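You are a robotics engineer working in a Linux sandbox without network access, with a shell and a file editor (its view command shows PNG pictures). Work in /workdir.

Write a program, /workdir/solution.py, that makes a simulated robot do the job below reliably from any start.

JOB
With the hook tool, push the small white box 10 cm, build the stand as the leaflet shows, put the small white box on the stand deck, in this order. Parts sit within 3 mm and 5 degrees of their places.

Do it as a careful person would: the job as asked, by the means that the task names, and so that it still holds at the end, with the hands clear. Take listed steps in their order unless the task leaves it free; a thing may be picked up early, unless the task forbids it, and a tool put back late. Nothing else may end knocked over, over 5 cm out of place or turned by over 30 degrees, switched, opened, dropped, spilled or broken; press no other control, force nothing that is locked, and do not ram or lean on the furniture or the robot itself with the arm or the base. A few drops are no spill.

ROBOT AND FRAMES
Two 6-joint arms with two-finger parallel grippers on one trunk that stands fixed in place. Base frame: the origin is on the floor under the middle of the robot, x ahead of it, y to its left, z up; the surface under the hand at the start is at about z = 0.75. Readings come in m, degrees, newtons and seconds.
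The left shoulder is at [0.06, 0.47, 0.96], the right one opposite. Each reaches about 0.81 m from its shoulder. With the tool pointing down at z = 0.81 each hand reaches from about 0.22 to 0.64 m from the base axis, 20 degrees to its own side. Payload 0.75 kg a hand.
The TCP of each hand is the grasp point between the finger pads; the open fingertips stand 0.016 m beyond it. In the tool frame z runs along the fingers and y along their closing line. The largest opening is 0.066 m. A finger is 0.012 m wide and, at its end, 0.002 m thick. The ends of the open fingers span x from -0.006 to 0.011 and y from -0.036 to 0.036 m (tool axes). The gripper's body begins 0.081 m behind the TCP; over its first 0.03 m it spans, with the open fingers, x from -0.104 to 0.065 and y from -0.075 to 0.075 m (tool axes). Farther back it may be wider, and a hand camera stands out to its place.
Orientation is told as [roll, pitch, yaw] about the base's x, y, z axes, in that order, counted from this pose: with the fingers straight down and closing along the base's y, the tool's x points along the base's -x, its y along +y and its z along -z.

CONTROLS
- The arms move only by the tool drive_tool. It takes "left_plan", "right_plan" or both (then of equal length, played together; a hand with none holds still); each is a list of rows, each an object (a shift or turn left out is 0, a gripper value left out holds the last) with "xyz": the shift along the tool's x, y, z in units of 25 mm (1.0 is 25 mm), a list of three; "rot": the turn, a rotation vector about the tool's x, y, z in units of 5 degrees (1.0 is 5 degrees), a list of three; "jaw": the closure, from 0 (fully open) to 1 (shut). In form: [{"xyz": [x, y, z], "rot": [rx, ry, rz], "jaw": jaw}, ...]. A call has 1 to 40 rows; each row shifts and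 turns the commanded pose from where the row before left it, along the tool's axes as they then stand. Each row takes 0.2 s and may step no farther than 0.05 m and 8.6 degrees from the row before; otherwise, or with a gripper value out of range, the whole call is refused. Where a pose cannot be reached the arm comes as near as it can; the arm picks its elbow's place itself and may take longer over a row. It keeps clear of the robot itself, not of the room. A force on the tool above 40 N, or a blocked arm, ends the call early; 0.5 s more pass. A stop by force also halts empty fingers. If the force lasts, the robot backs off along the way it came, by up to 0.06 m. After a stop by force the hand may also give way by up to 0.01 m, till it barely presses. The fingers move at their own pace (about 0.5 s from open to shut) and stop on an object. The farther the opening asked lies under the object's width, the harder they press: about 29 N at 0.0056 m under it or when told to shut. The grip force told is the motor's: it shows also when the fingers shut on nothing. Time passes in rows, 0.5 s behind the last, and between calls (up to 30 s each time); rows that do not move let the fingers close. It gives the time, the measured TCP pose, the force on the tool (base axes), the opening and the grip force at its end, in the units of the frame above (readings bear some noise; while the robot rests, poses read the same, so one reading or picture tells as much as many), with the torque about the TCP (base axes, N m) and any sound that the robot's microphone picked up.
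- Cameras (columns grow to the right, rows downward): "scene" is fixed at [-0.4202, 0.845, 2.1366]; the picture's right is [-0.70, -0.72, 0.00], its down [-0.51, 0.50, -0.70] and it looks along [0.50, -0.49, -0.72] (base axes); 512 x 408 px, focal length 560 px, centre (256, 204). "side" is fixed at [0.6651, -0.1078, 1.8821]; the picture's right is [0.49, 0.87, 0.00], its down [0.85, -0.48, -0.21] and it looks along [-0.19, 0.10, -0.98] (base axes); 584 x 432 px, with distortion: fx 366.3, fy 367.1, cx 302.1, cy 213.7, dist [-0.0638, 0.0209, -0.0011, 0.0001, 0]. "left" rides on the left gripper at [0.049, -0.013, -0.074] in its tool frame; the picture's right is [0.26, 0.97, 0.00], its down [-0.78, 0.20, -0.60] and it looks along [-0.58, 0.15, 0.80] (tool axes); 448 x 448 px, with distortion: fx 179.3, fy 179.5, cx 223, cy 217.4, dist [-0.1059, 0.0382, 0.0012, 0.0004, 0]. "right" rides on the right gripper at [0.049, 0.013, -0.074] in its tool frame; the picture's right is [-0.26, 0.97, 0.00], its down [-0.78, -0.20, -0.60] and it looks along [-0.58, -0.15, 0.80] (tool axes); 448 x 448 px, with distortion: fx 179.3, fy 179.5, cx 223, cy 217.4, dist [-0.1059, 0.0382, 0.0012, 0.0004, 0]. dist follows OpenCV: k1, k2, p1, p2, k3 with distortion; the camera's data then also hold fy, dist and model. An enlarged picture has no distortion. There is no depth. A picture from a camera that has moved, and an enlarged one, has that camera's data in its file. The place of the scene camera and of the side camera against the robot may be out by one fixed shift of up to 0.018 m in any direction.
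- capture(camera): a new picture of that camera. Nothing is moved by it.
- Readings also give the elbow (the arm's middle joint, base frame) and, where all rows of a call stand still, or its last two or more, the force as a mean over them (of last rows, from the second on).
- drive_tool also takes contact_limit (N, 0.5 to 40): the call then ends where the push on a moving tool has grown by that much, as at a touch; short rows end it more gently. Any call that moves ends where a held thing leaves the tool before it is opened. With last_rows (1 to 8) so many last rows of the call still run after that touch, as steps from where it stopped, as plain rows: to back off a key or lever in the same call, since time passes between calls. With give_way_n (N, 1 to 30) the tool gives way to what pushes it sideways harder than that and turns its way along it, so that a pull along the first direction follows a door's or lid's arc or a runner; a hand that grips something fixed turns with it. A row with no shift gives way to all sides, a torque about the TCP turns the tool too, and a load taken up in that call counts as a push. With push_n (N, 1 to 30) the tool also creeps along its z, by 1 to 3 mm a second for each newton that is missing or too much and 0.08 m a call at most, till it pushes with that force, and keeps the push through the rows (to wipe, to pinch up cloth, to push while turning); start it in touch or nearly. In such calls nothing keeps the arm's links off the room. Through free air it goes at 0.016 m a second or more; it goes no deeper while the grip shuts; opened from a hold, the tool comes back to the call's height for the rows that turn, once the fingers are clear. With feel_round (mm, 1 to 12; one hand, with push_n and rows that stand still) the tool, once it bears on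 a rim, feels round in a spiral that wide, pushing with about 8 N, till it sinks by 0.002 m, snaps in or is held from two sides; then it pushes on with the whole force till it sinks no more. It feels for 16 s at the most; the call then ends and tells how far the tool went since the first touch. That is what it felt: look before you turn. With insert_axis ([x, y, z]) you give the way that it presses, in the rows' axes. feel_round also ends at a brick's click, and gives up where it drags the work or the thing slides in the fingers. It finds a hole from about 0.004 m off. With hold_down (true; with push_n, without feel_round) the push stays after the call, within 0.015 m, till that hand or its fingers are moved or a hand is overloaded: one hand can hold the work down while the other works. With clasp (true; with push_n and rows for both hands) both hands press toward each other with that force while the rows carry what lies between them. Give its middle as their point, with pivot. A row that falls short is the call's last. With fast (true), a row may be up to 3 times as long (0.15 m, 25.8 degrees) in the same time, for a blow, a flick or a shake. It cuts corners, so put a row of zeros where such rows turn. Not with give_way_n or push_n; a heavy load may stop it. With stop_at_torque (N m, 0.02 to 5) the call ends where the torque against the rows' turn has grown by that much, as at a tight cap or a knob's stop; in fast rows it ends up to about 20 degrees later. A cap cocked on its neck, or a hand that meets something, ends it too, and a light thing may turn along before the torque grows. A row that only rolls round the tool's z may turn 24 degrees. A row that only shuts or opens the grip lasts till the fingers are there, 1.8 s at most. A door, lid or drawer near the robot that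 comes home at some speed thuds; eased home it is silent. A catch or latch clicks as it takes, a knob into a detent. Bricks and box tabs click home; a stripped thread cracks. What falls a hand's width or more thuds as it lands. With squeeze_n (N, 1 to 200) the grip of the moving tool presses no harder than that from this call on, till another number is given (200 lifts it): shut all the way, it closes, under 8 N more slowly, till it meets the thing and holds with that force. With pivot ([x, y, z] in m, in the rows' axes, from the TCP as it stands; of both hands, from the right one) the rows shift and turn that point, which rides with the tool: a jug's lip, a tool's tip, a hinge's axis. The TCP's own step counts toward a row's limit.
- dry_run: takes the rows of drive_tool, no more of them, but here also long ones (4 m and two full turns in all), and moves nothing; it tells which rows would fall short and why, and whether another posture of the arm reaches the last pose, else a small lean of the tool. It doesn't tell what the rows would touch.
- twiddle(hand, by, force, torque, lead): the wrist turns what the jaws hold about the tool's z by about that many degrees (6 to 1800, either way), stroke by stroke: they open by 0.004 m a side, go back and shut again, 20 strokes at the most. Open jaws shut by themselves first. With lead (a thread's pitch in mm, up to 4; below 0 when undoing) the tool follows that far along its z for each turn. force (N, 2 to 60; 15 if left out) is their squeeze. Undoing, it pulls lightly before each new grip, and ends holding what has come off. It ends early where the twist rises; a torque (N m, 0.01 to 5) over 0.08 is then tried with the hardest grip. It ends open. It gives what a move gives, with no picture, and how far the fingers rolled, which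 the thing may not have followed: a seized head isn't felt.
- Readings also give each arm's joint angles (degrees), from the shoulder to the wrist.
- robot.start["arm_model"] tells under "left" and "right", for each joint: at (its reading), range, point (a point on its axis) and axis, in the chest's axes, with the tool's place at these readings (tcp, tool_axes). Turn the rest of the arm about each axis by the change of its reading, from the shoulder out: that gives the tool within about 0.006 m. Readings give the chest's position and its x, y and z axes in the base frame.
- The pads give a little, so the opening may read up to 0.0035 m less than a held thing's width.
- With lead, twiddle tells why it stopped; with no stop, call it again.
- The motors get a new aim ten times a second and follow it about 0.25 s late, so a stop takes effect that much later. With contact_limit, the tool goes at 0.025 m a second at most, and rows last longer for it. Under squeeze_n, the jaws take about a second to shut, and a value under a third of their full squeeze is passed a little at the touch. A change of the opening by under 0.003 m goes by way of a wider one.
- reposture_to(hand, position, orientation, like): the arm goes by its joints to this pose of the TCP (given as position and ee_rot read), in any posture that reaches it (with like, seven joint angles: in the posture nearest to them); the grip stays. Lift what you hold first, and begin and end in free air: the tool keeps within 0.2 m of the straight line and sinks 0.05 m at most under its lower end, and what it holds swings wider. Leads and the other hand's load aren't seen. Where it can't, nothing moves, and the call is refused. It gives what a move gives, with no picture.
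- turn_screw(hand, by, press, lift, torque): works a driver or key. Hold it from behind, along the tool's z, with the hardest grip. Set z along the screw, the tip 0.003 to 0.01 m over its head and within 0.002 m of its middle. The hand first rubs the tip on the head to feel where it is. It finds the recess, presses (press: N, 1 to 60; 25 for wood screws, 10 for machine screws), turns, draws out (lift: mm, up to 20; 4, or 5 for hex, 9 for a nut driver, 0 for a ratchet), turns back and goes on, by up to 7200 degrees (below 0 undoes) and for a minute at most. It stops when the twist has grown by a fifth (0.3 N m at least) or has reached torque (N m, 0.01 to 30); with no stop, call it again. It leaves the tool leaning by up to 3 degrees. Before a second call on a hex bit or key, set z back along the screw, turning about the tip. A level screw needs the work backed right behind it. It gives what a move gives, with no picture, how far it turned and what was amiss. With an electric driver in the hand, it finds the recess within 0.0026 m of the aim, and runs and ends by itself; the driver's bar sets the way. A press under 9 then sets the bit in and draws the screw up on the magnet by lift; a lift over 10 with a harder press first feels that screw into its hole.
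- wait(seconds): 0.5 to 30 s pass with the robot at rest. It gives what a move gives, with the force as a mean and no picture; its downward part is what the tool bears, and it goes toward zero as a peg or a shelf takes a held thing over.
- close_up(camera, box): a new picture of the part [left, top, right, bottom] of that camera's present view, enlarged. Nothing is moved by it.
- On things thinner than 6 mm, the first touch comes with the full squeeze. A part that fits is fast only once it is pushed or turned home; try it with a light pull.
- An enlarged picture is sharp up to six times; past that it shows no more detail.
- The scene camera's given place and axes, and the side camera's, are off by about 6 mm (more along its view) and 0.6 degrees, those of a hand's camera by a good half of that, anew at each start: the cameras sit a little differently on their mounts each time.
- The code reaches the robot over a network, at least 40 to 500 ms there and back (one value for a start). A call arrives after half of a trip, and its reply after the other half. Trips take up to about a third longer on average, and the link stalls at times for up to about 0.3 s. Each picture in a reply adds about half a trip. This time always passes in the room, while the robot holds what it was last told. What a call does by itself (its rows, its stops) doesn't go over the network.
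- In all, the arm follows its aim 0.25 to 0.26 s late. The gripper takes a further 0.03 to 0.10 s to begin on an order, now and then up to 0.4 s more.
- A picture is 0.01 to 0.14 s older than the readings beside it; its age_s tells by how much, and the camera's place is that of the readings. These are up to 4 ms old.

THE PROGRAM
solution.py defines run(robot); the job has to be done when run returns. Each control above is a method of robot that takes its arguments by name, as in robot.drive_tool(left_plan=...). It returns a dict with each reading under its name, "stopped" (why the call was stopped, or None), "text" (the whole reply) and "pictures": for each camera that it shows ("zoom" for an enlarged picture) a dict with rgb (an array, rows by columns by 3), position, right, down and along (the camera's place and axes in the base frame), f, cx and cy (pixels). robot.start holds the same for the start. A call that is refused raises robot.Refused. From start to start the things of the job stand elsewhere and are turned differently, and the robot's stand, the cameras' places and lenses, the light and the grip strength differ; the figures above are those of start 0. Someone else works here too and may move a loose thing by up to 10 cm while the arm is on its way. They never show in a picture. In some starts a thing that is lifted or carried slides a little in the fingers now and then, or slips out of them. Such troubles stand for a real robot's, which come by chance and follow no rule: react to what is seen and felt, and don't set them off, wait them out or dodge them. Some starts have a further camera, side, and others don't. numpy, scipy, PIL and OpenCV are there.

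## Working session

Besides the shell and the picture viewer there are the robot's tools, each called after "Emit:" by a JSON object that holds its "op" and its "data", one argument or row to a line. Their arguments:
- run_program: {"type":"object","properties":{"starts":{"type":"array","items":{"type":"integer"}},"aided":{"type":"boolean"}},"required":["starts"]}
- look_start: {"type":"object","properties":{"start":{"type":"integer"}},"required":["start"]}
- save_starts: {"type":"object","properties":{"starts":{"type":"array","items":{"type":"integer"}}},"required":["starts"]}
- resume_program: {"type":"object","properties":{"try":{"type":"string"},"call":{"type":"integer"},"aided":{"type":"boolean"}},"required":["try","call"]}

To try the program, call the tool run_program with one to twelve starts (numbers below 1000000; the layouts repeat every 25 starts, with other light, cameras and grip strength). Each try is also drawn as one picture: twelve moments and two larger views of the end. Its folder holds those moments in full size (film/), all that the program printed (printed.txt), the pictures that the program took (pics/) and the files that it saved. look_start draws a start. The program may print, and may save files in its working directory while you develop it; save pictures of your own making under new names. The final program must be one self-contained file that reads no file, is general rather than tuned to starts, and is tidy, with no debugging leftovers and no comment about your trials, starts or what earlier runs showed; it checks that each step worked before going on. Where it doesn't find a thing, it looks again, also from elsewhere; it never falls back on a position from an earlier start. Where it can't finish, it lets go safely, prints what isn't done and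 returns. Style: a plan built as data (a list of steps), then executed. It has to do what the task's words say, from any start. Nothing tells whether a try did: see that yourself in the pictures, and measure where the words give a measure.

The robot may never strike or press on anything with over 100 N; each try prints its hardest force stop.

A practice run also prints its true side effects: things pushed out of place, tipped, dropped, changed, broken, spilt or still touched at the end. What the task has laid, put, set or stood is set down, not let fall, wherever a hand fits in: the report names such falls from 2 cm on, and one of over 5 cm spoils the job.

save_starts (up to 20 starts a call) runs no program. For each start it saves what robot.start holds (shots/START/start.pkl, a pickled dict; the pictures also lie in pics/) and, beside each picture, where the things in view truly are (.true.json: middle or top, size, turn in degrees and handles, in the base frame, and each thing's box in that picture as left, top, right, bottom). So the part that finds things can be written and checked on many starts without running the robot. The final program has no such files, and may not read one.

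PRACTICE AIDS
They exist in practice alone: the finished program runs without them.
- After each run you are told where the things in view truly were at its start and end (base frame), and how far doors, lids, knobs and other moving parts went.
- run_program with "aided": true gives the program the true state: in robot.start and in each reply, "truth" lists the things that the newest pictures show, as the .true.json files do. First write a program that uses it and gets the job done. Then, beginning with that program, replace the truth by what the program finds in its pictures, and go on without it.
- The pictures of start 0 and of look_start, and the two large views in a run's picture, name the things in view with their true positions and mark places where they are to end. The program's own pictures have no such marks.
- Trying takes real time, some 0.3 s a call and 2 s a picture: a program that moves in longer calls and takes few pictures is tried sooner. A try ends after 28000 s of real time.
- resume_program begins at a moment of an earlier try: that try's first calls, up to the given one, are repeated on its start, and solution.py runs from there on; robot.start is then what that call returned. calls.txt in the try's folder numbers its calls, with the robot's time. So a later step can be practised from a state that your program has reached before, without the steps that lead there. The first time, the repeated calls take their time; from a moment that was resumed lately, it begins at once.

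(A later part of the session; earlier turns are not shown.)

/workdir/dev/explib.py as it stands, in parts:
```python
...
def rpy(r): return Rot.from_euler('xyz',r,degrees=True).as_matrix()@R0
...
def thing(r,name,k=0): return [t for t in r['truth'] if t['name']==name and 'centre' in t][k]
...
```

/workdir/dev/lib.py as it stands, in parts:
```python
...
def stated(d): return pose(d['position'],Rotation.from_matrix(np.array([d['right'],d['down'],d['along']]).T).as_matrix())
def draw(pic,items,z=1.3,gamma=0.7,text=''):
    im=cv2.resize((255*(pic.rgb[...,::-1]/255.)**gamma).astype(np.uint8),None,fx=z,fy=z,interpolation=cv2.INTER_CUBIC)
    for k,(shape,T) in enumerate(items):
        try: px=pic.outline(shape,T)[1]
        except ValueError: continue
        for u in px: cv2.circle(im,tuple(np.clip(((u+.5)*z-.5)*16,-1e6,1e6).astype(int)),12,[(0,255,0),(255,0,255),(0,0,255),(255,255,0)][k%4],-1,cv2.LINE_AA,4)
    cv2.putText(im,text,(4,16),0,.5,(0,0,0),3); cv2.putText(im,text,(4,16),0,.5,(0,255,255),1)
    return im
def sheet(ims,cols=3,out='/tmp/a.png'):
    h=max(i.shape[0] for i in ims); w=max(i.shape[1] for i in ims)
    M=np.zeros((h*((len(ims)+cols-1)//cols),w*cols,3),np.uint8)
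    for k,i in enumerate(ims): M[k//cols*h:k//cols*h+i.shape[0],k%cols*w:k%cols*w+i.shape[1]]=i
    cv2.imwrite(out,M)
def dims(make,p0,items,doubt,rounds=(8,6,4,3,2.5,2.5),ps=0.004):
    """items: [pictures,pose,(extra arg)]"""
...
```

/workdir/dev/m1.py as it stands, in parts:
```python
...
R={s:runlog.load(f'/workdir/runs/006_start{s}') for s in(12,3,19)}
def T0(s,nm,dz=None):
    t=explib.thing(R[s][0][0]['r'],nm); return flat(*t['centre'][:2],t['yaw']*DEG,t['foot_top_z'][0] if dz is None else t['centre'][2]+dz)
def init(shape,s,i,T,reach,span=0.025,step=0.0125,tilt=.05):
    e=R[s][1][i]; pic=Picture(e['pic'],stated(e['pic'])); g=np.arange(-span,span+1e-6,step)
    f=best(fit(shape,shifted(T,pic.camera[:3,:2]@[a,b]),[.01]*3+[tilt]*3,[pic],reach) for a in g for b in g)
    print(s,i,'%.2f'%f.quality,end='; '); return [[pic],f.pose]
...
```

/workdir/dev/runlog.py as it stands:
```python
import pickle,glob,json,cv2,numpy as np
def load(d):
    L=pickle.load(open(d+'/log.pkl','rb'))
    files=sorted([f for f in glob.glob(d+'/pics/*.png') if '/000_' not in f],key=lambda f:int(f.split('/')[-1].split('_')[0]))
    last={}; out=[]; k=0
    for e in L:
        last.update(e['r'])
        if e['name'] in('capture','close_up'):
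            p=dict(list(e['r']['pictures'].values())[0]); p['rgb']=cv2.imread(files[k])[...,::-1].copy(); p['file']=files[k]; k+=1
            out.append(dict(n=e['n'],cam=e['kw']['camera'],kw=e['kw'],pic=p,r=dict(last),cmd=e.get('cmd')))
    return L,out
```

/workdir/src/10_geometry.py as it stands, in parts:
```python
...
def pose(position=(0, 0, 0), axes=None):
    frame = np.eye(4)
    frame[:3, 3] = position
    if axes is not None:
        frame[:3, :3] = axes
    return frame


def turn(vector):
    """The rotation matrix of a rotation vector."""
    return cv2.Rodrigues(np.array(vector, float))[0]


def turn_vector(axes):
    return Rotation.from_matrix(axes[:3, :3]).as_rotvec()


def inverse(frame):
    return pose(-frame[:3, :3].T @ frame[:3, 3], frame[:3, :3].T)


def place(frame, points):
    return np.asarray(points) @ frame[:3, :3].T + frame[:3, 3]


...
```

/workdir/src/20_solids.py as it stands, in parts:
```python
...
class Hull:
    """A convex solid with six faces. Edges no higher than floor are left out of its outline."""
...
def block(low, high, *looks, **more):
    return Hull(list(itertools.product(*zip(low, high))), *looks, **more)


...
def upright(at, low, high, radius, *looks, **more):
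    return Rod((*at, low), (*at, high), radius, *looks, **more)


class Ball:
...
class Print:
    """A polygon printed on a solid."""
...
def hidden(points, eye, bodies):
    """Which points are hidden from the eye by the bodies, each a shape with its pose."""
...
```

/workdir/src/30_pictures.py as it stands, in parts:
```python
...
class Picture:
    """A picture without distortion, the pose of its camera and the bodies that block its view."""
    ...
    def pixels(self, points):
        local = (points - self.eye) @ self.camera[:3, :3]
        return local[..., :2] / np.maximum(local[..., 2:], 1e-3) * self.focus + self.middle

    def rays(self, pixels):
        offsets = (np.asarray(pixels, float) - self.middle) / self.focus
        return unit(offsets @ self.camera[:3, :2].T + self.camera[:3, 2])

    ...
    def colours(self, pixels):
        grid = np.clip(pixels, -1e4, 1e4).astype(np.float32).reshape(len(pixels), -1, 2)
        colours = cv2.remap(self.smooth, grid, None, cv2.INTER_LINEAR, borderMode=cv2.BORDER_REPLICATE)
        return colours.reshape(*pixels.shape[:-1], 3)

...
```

View /tmp/a.png

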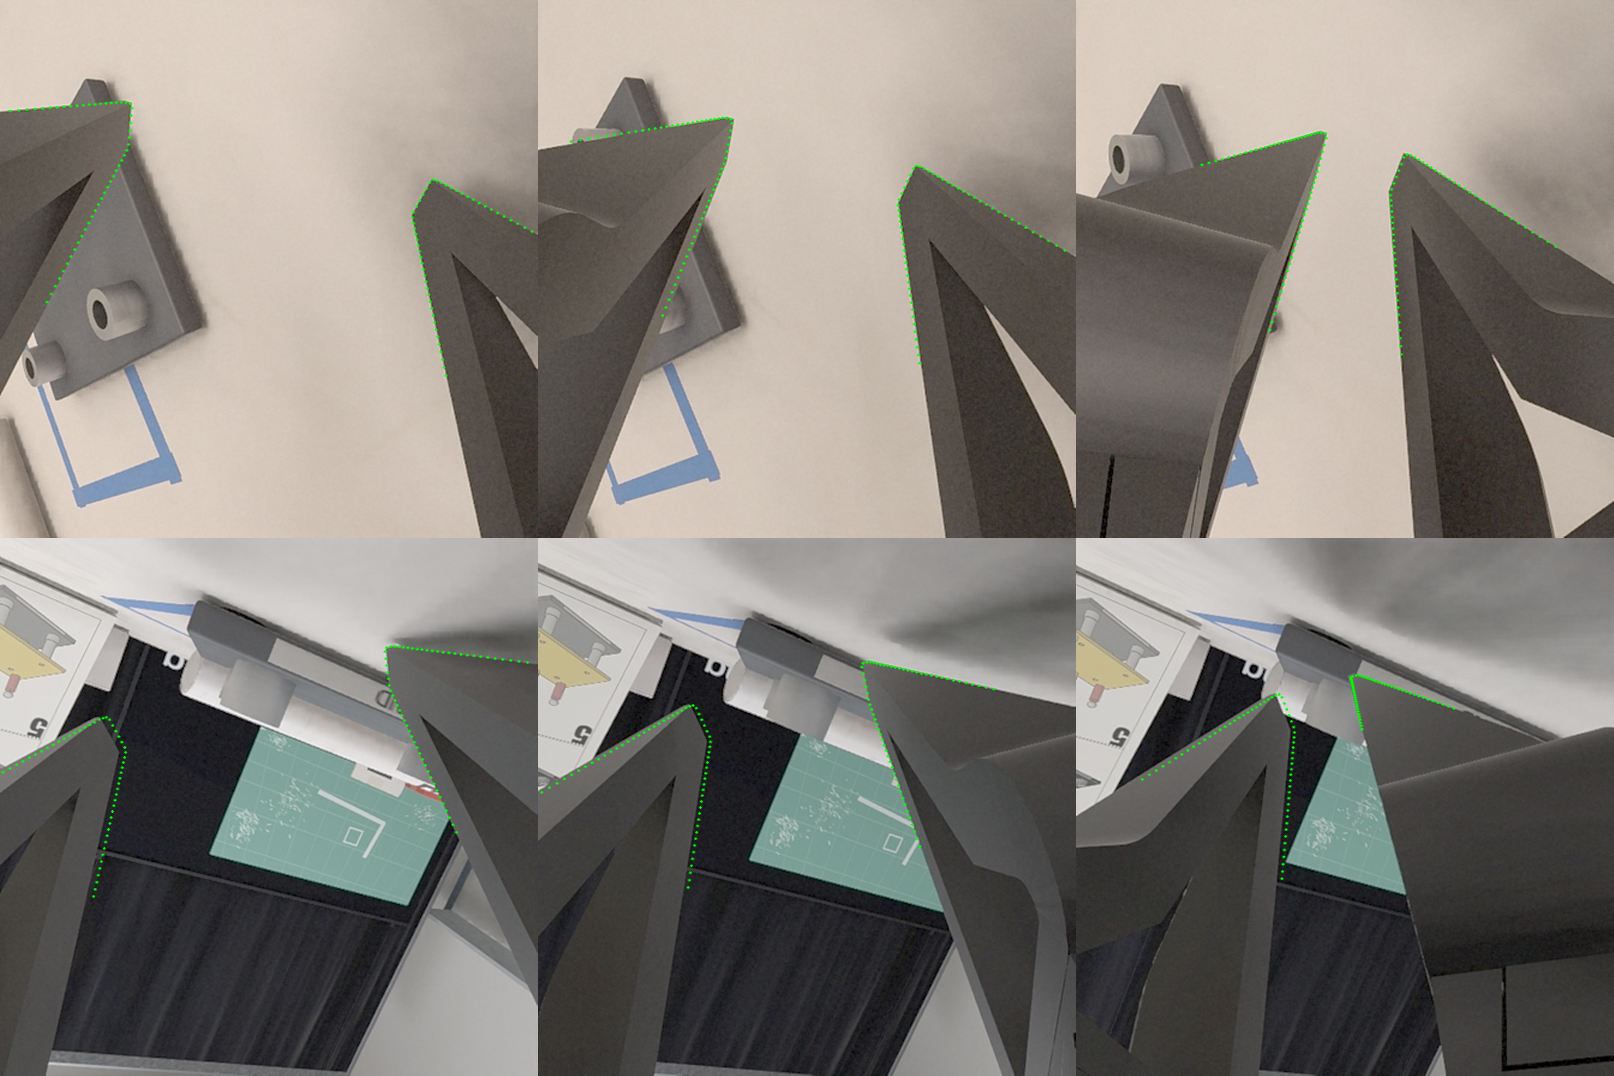

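```bash
cd /workdir/dev && cat > t.py <<'E'
from m1 import *
def leg(top=.068,pr=.0035,sr=.0105):
    return [upright((0,0),.014,top,.009,EITHER,None,LIGHT),upright((0,0),top,.076,pr,EITHER,EITHER,EITHER),upright((0,0),-.002,.014,sr,DARK,None,EITHER)]
items=[init(leg(),s,i,T0(s,'stand leg'),.004,.03,.0075) for s in R for i in(18,19)]
p=dims(leg,leg.__defaults__,items,[.01]*3+[.03]*3); ims=[draw(it[0][0],[(leg(*p),it[1])],.9) for it in items[::2]]+[draw(items[1][0][0],[(leg(*p),items[1][1])],.9)]
for nm,H,idx in(('blue',.041,(31,32)),('green',.053,(33,34)),('red',.066,(35,36))):
    def post(top=H-.02,br=.007,nr=.002):
        return [upright((0,0),0,top,.008,HUES[nm],HUES[nm],EITHER),Ball((0,0,H-br),br,EITHER),upright((0,0),top,H-2*br,nr,DARK)]
    items=[init(post(),s,i,T0(s,nm+' marker post'),.005,.03,.01) for s in R for i in idx if (s,nm)!=(12,'blue')]
    p=dims(post,post.__defaults__,items,[.01]*3+[.03]*3); ims+=[draw(it[0][0],[(post(*p),it[1])],.9) for it in items[:4]]
sheet(ims,4)
E
time python t.py
```

```text
12 18 0.70; 12 19 0.66; 3 18 0.66; 3 19 0.70; 19 18 0.72; 19 19 0.61; [68.74 3.72 10.52] q [0.72 0.72 0.69 0.72 0.73 0.71]
3 31 0.59; 3 32 0.58; 19 31 0.49; 19 32 0.43; [19.86 8.16 2.37] q [0.87 0.79 0.81 0.88]
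12 33 0.71; 12 34 0.73; 3 33 0.65; 3 34 0.72; 19 33 0.72; 19 34 0.71; [31.53 8.11 2.36] q [0.96 0.94 0.86 0.92 0.95 0.95]
12 35 0.27; 12 36 0.30; 3 35 0.73; 3 36 0.75; 19 35 0.73; 19 36 0.73; [44.37 8.16 2.39] q [0.23 0.30 0.97 0.93 0.97 0.92]
real	0m23.927s
user	0m24.011s
sys	0m0.108s
```

View /tmp/a.png

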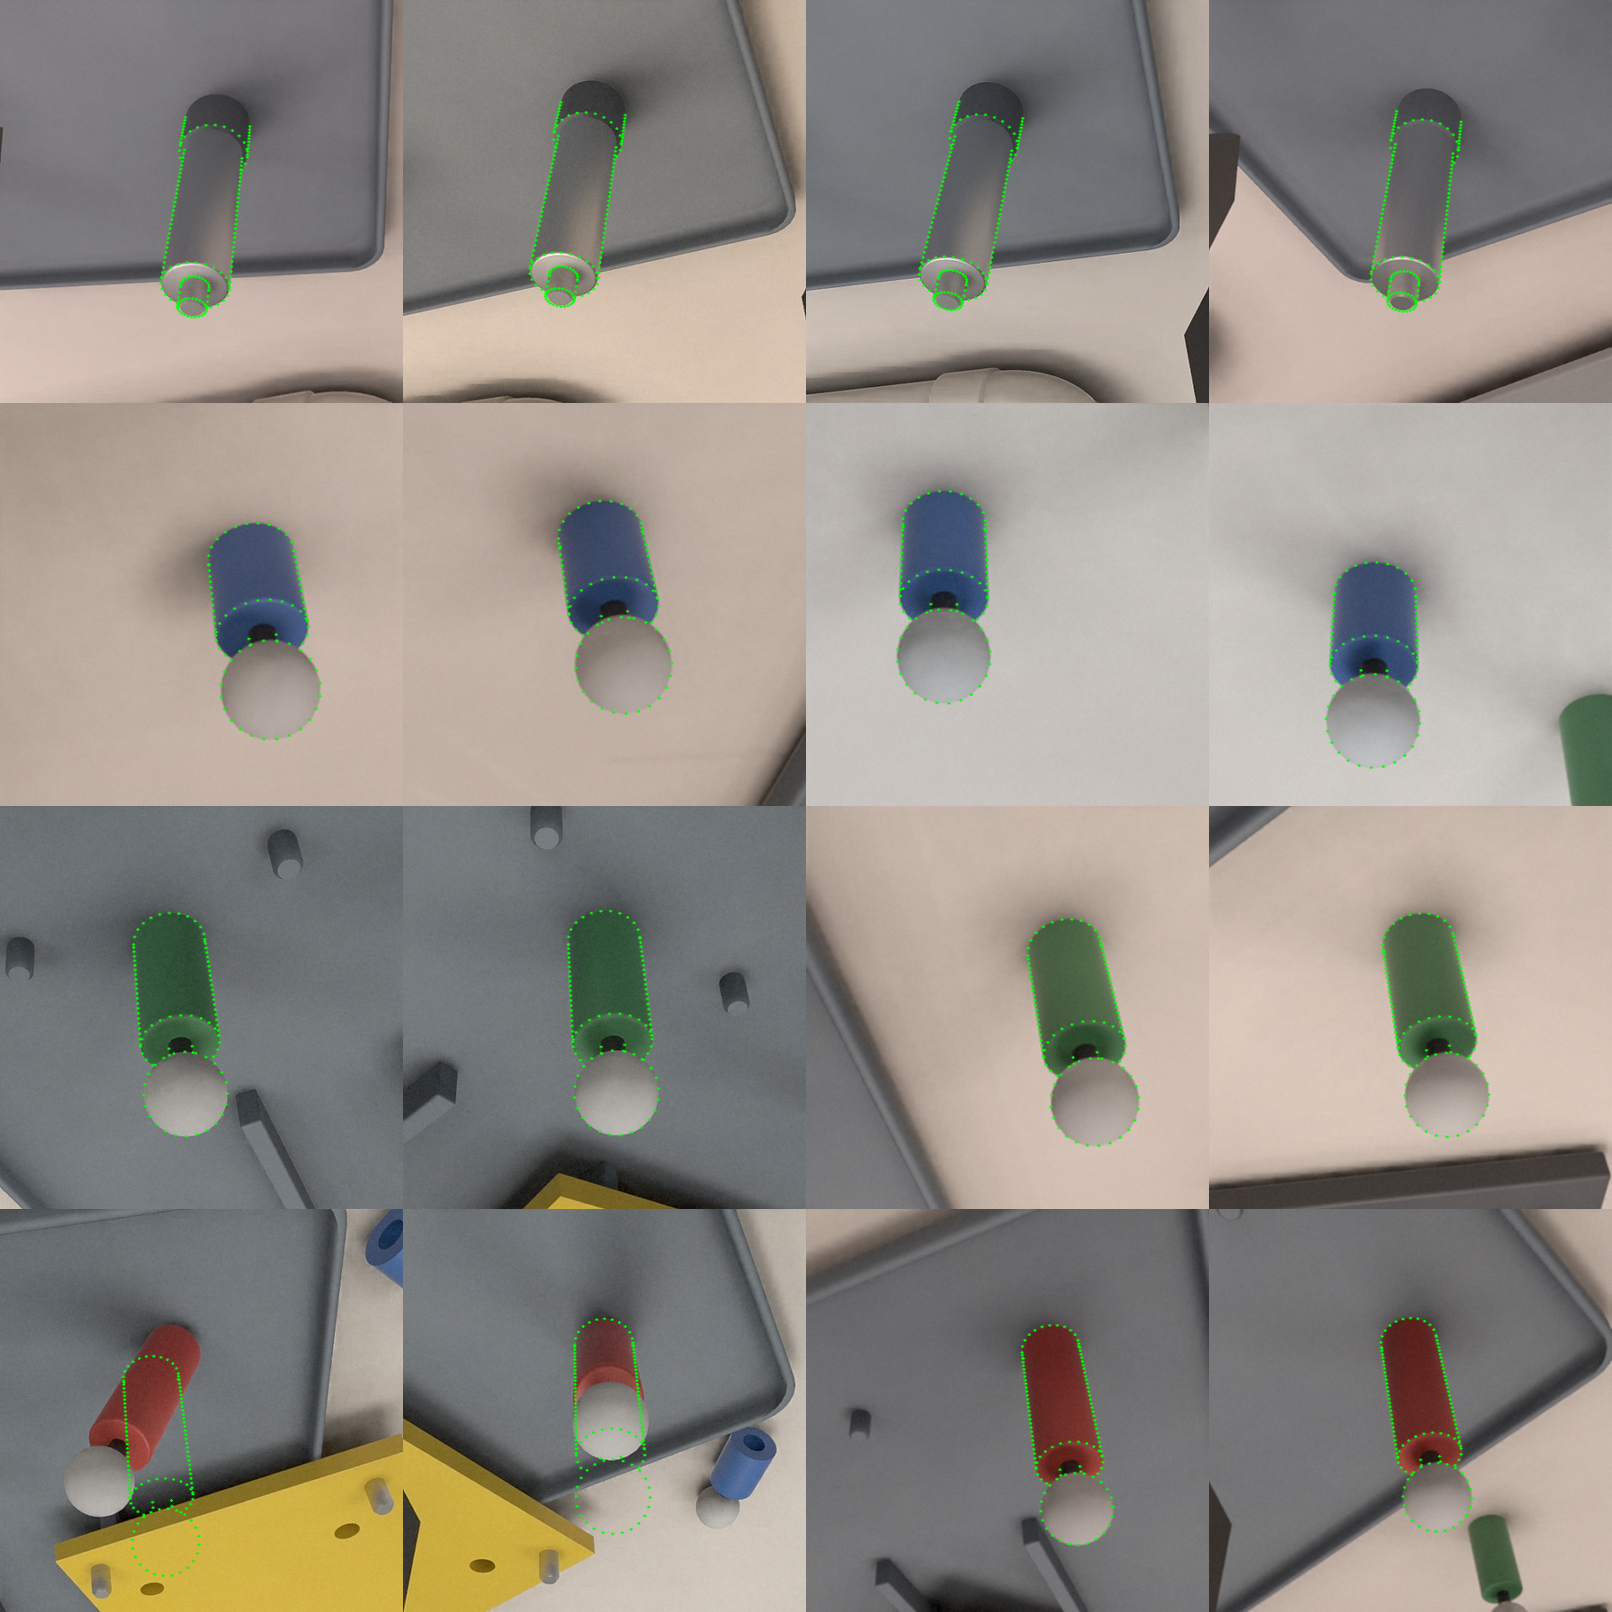

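```bash
cd /workdir/dev && cat > t.py <<'E'
from m1 import *
ims=[]
for s in R:
    for i in (8,22,23):
        e=R[s][1][i]; pic=Picture(e['pic'],stated(e['pic'])); T=T0(s,'hook tool',0)
        if i==8:
            gx,gy=np.meshgrid(np.arange(-.27,.27,.0008),np.arange(.15,-.15,-.0008)); P=place(T,np.stack([gx,gy,0*gx+.005],-1))
            ims.append((255*(pic.colours(pic.pixels(P))[...,::-1]/255)**.8).astype(np.uint8)); print(explib.thing(R[s][0][0]['r'],'hook tool'))
        else: ims.append(draw(pic,[],1.0,.9))
sheet(ims,3)
E
time python t.py
```

```text
{'name': 'hook tool', 'centre': [0.718, 0.279, 0.771], 'size': [0.463, 0.213, 0.046], 'yaw': -85.0, 'tilt': 1, 'foot_top_z': [0.746, 0.797]}
{'name': 'hook tool', 'centre': [0.828, 0.224, 0.771], 'size': [0.463, 0.213, 0.046], 'yaw': -80.0, 'tilt': 1, 'foot_top_z': [0.746, 0.797]}
{'name': 'hook tool', 'centre': [0.708, 0.252, 0.771], 'size': [0.463, 0.213, 0.046], 'yaw': -82.0, 'tilt': 1, 'foot_top_z': [0.746, 0.797]}
real	0m1.775s
user	0m1.827s
sys	0m0.148s
```

View /tmp/a.png

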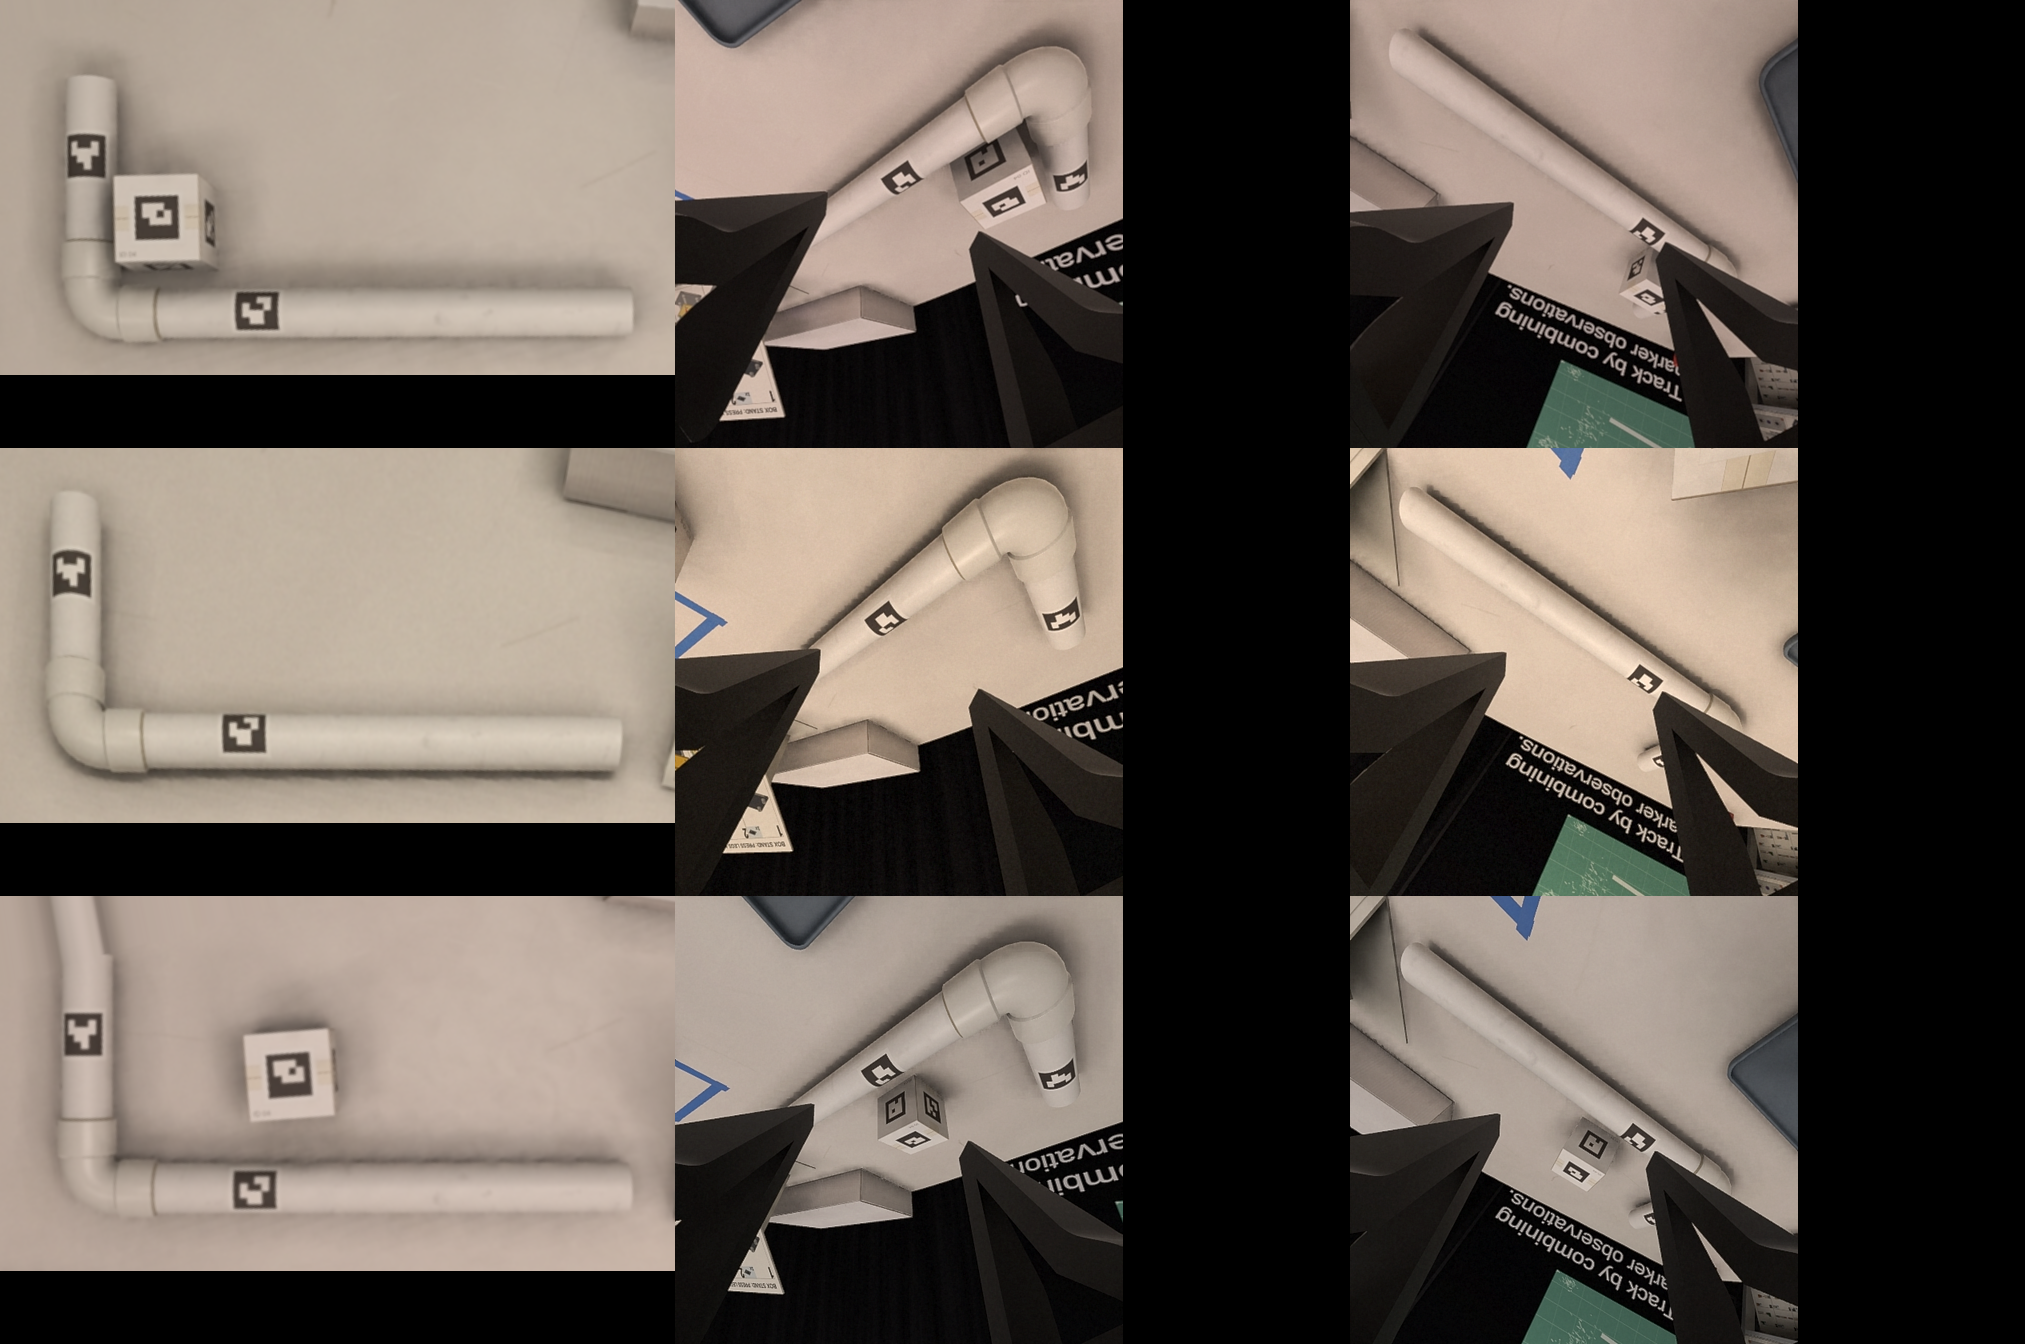

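```bash
cd /workdir/dev && cat > t.py <<'E'
from m1 import *
for name in ('DICT_4X4_50','DICT_4X4_1000','DICT_APRILTAG_16h5'):
  det=cv2.aruco.ArucoDetector(cv2.aruco.getPredefinedDictionary(getattr(cv2.aruco,name)))
  print(name,[(s,i,(lambda r:None if r is None else r.ravel().tolist())(det.detectMarkers(R[s][1][i]['pic']['rgb'])[1])) for s in R for i in(8,9,20,21,22)])
def hook(r=.02,a=.137,b=.13,m=.0175,arc=.0175,lx=.44,ly=.19,s0=.04,s1=.07):
    an=np.linspace(-1,1,6)*arc/.02; ring=np.c_[0*an,np.sin(an),np.cos(an)]*(r+2e-4)
    mk=np.vstack([ring-m*X,ring[::-1]+m*X])
    return [Rod(s1*X,lx*X,r,LIGHT,None,EITHER),Rod(s1*Y,ly*Y,r,LIGHT,None,EITHER),Rod(s0*X,s1*X,.023,LIGHT),Rod(s0*Y,s1*Y,.023,LIGHT),Print(mk+a*X,DARK),Print(mk[:,[1,0,2]]+b*Y,DARK)]
items=[init(hook(),s,i,T0(s,'hook tool',0.001)@pose((-.2085,-.0835,0)),.015,.03,.015,.03) for s in R for i in(8,22,23)]
p=dims(hook,hook.__defaults__,items,[.01]*3+[.03]*3); ims=[draw(it[0][0],[(hook(*p),it[1])],1.1) for it in items[:6]]
sheet(ims,3)
E
time python t.py
```

```text
DICT_4X4_50 [(12, 8, [12]), (12, 9, [12]), (12, 20, [12]), (12, 21, [12]), (12, 22, [12]), (3, 8, None), (3, 9, [12]), (3, 20, [12]), (3, 21, [12]), (3, 22, None), (19, 8, [12]), (19, 9, [12]), (19, 20, [12]), (19, 21, [12]), (19, 22, [12])]
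DICT_4X4_1000 [(12, 8, [12, 289]), (12, 9, [12]), (12, 20, [12]), (12, 21, [12]), (12, 22, [12]), (3, 8, None), (3, 9, [12]), (3, 20, [12]), (3, 21, [12]), (3, 22, None), (19, 8, [12, 289]), (19, 9, [12]), (19, 20, [12]), (19, 21, [12]), (19, 22, [12])]
DICT_APRILTAG_16h5 [(12, 8, None), (12, 9, None), (12, 20, None), (12, 21, None), (12, 22, None), (3, 8, None), (3, 9, None), (3, 20, None), (3, 21, None), (3, 22, None), (19, 8, None), (19, 9, None), (19, 20, None), (19, 21, None), (19, 22, None)]
12 8 0.64; 12 22 0.69; 12 23 0.42; 3 8 0.84; 3 22 0.72; 3 23 0.35; 19 8 0.76; 19 22 0.32; 19 23 0.30; [19.71 139.05 127.47 17.29 17.28 447.20 192.77 40.00 70.00] q [0.75 0.71 0.48 0.87 0.75 0.38 0.87 0.34 0.28]
real	0m9.883s
user	0m10.006s
sys	0m0.140s
```

View /tmp/a.png

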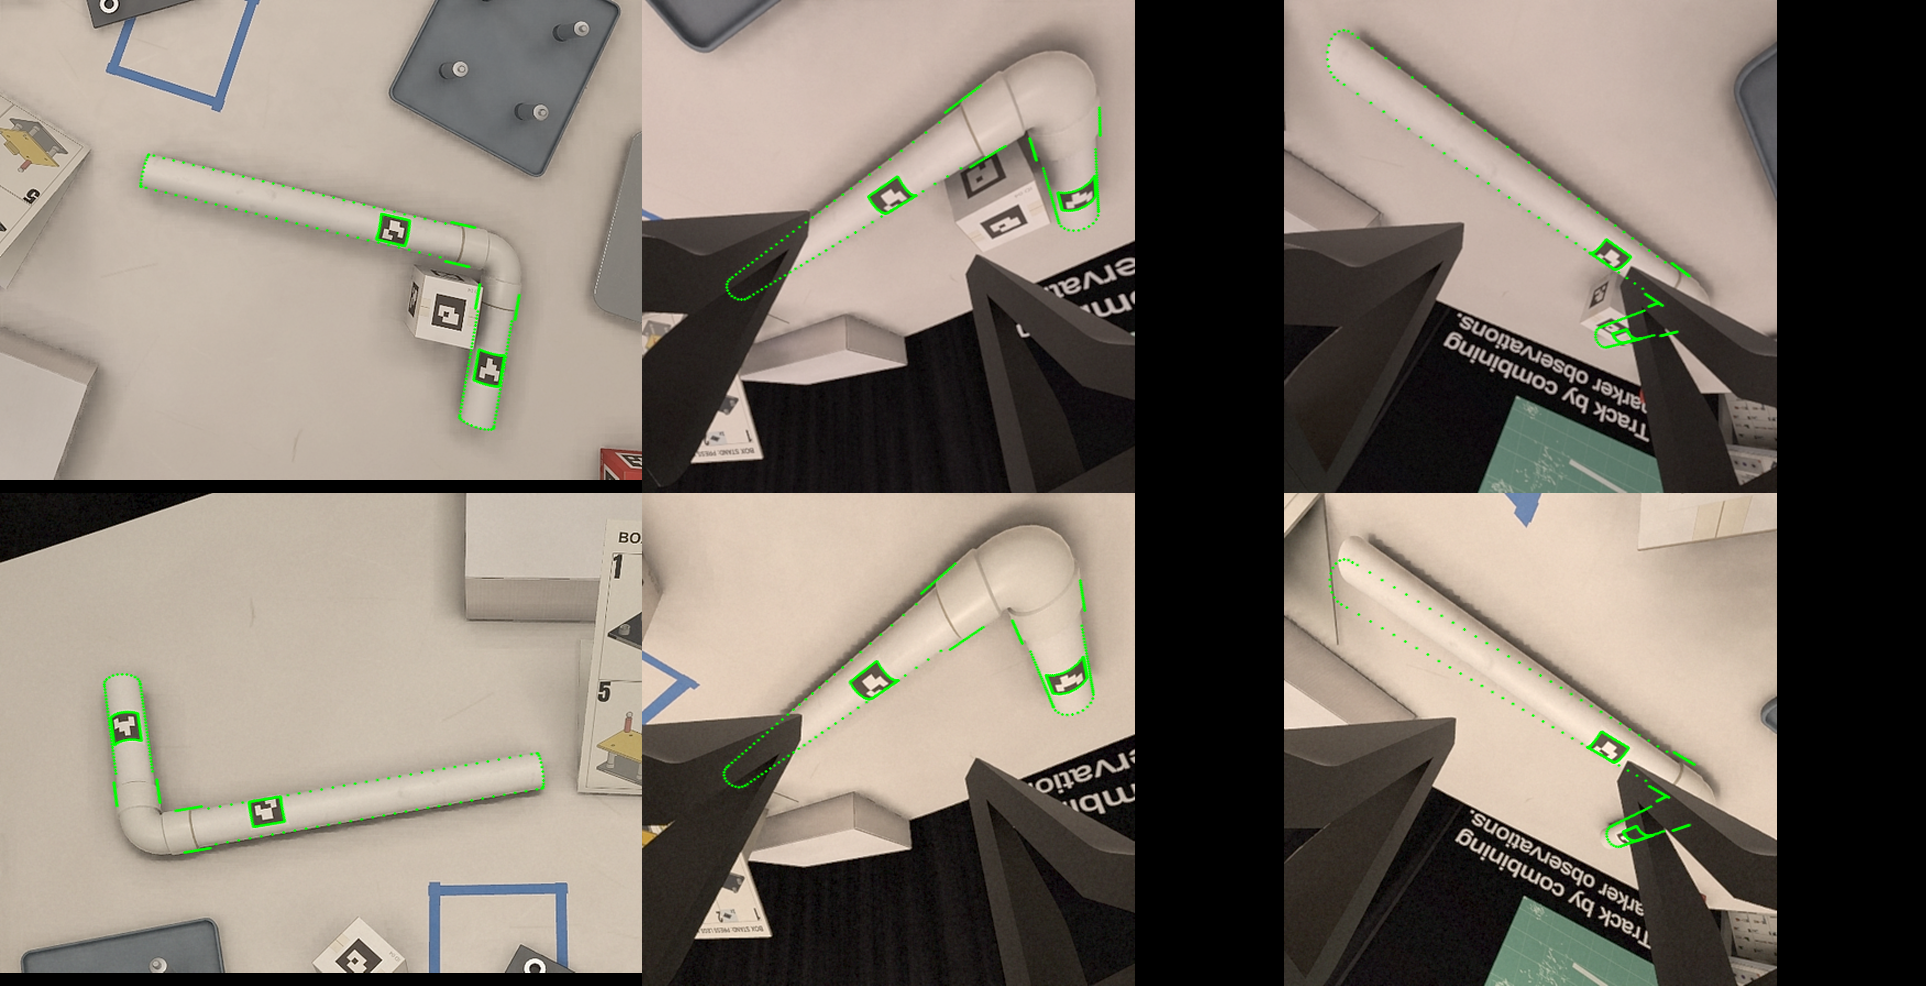

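```bash
cd /workdir && cat > src/40_shapes.py <<'E'


# ---------------------------------------------------------------- shapes
# Each frame lies in the middle of the thing's underside; the hook's is where its two axes meet.

SOCKETS = [(x, y) for x in (-0.052, 0.052) for y in (-0.038, 0.038)]
PINS = {"red": (-0.074, 0.05), "green": (0.074, 0.05), "blue": (0.074, -0.05)}
POST_BODIES = {"red": 0.045, "green": 0.032, "blue": 0.02}
SOCKET_TOP, SPIGOT, SHOULDER, LEG_TOP = 0.028, 0.014, 0.0687, 0.076
DECK_TOP, PIN_TOP, HANDLE = 0.008, 0.019, np.array([0, 0.057, 0.032])
BOX_SIDE, PIPE = 0.068, 0.0195
SQUARE = np.array([(-1, -1), (-1, 1), (1, 1), (1, -1)])
HOOK_MARKS = np.array([(0.137, 0, 0), (0, 0.1255, 0)])


def post_shape(colour):
    body = POST_BODIES[colour]
    return [upright((0, 0), 0, body, 0.008, HUES[colour], HUES[colour], EITHER),
            upright((0, 0), body, body + 0.005, 0.0024, DARK), Ball((0, 0, body + 0.013), 0.008, EITHER)]


def hook_shape():
    angles = np.linspace(-50, 50, 6) * DEG
    arc = (PIPE + 2e-4) * np.c_[0 * angles, np.sin(angles), np.cos(angles)]
    mark = np.vstack([arc - 0.017 * X, arc[::-1] + 0.017 * X])
    return [Rod(0.07 * X, 0.44 * X, PIPE, LIGHT, None, EITHER), Rod(0.07 * Y, 0.19 * Y, PIPE, LIGHT, None, EITHER),
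            Rod(0.025 * X, 0.07 * X, 0.023), Rod(0.025 * Y, 0.07 * Y, 0.023), Ball((0.012, 0.012, 0), 0.025),
            Print(mark + HOOK_MARKS[0], DARK), Print(mark[:, [1, 0, 2]] + HOOK_MARKS[1], DARK)]


def wedges(opening, back, front, *looks):
    """A piece of both fingers between two cross sections, each given as z, x span and y span."""
    return [Hull([(x, side * (opening / 2 + y), z) for z, xs, ys in (back, front) for x in xs for y in ys],
                 *looks, floor=back[0]) for side in (-1, 1)]


def fingertips(opening):
    return wedges(opening, (-0.02, (-0.0147, 0.0151), (0.0035, 0.0177)), (0.016, (-0.0021, 0.0078), (0, 0.0017)), DARK)


def finger_blinds(opening):
    """What the fingers hide from their camera, with a margin."""
    knuckle = (-0.022, (-0.0165, 0.0165), (0.0025, 0.02))
    return (wedges(opening, knuckle, (0.017, (-0.003, 0.0087), (-0.0008, 0.0025)))
            + wedges(opening, (-0.085, (-0.036, 0.03), (0.003, 0.045)), knuckle)
            + wedges(opening, (-0.06, (0, 0.032), (0.005, 0.036)), (-0.03, (0, 0.026), (0.004, 0.03)))
            + [block((-0.11, -0.08, -0.12), (0.025, 0.08, -0.07))])


BASE = ([block((-0.08, -0.06, 0), (0.08, 0.06, 0.0114), DARK, floor=0)]
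        + [upright(at, 0.0114, SOCKET_TOP, 0.011, EITHER, None, LIGHT) for at in SOCKETS]
        + [upright(at, SOCKET_TOP - 1e-4, SOCKET_TOP, 0.006, rim_b=DARK) for at in SOCKETS])
LEG = [upright((0, 0), SPIGOT, SHOULDER, 0.009, EITHER, EITHER, EITHER),
       upright((0, 0), SHOULDER, LEG_TOP, 0.0037, EITHER, EITHER, EITHER),
       upright((0, 0), 0, SPIGOT, 0.0057, EITHER, EITHER)]
DECK = ([block((-0.086, -0.062, 0), (0.086, 0.062, DECK_TOP), YELLOW, EITHER),
         block((-0.025, 0.052, DECK_TOP), (0.025, 0.062, HANDLE[2]), EITHER, EITHER, floor=DECK_TOP)]
        + [upright(at, DECK_TOP - 1e-4, DECK_TOP, 0.0044, rim_b=DARK) for at in SOCKETS]
        + [upright(at, DECK_TOP, PIN_TOP, 0.0028, NOT_YELLOW, NOT_YELLOW, EITHER) for at in PINS.values()])
BOX = ([block((-BOX_SIDE / 2, -BOX_SIDE / 2, 0), (BOX_SIDE / 2, BOX_SIDE / 2, BOX_SIDE), EITHER, EITHER, floor=0),
        Print(np.c_[0.017 * SQUARE, [BOX_SIDE] * 4], DARK)]
       + [Print(np.c_[[BOX_SIDE / 2] * 4, 0.017 * SQUARE + (0, BOX_SIDE / 2)] @ turn(k * 90 * DEG * Z), DARK)
          for k in range(4)])
HOOK = hook_shape()
E
cd dev && cat > t.py <<'E'
from lib import *
from m2 import groups
L,P=runlog.load('/workdir/runs/006_start3'); ims=[]
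for h,idx in(('left',(14,15,16,17,22)),('right',(24,26,27,29))):
  M=None
  for i in idx:
    e=P[i]; T=pose(e['r'][h+'_position'],explib.rpy(e['r'][h+'_ee_rot'])); w=e['r'][h+'_grip_width']; S=inverse(T)@stated(e['pic'])
    print(i,S[:3,3]*1e3,turn_vector(S)/DEG,e['pic']['along'].tolist() if i==14 else '')
    if M is None:
        M=inverse(fit(fingertips(w),np.eye(4),[.003]*3+[.005]*3,[Picture(e['pic'],S)],.006,about=S).pose)@S
        if h=='right': continue
    p=Picture(e['pic'],M); g=np.stack(np.meshgrid(np.arange(448),np.arange(448)),-1).reshape(-1,2)
    m=hidden(p.eye+p.rays(g)*.5,p.eye,[(finger_blinds(w),np.eye(4))]).reshape(448,448).astype(np.uint8)
    im=draw(p,[],1.0,.5); cv2.drawContours(im,cv2.findContours(m,cv2.RETR_LIST,1)[0],-1,(0,255,0),1); ims.append(im)
sheet(ims,4)
E
python t.py
```

```text
14 [48.39 -12.05 -74.22] [-31.25 -23.87 72.41] [0.586, -0.0412, -0.8092]
15 [48.86 -12.29 -73.82] [-31.27 -23.88 72.36] 
16 [48.41 -12.40 -74.07] [-31.20 -23.88 72.36] 
17 [48.41 -12.40 -74.07] [-31.20 -23.88 72.36] 
22 [48.77 -11.97 -73.89] [-31.22 -23.88 72.43] 
24 [47.90 13.31 -74.08] [-25.79 -33.35 100.70] 
26 [47.84 13.56 -74.54] [-25.78 -33.34 100.73] 
27 [47.84 13.56 -74.54] [-25.78 -33.34 100.73] 
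29 [47.73 13.81 -74.38] [-25.81 -33.36 100.74] 
```

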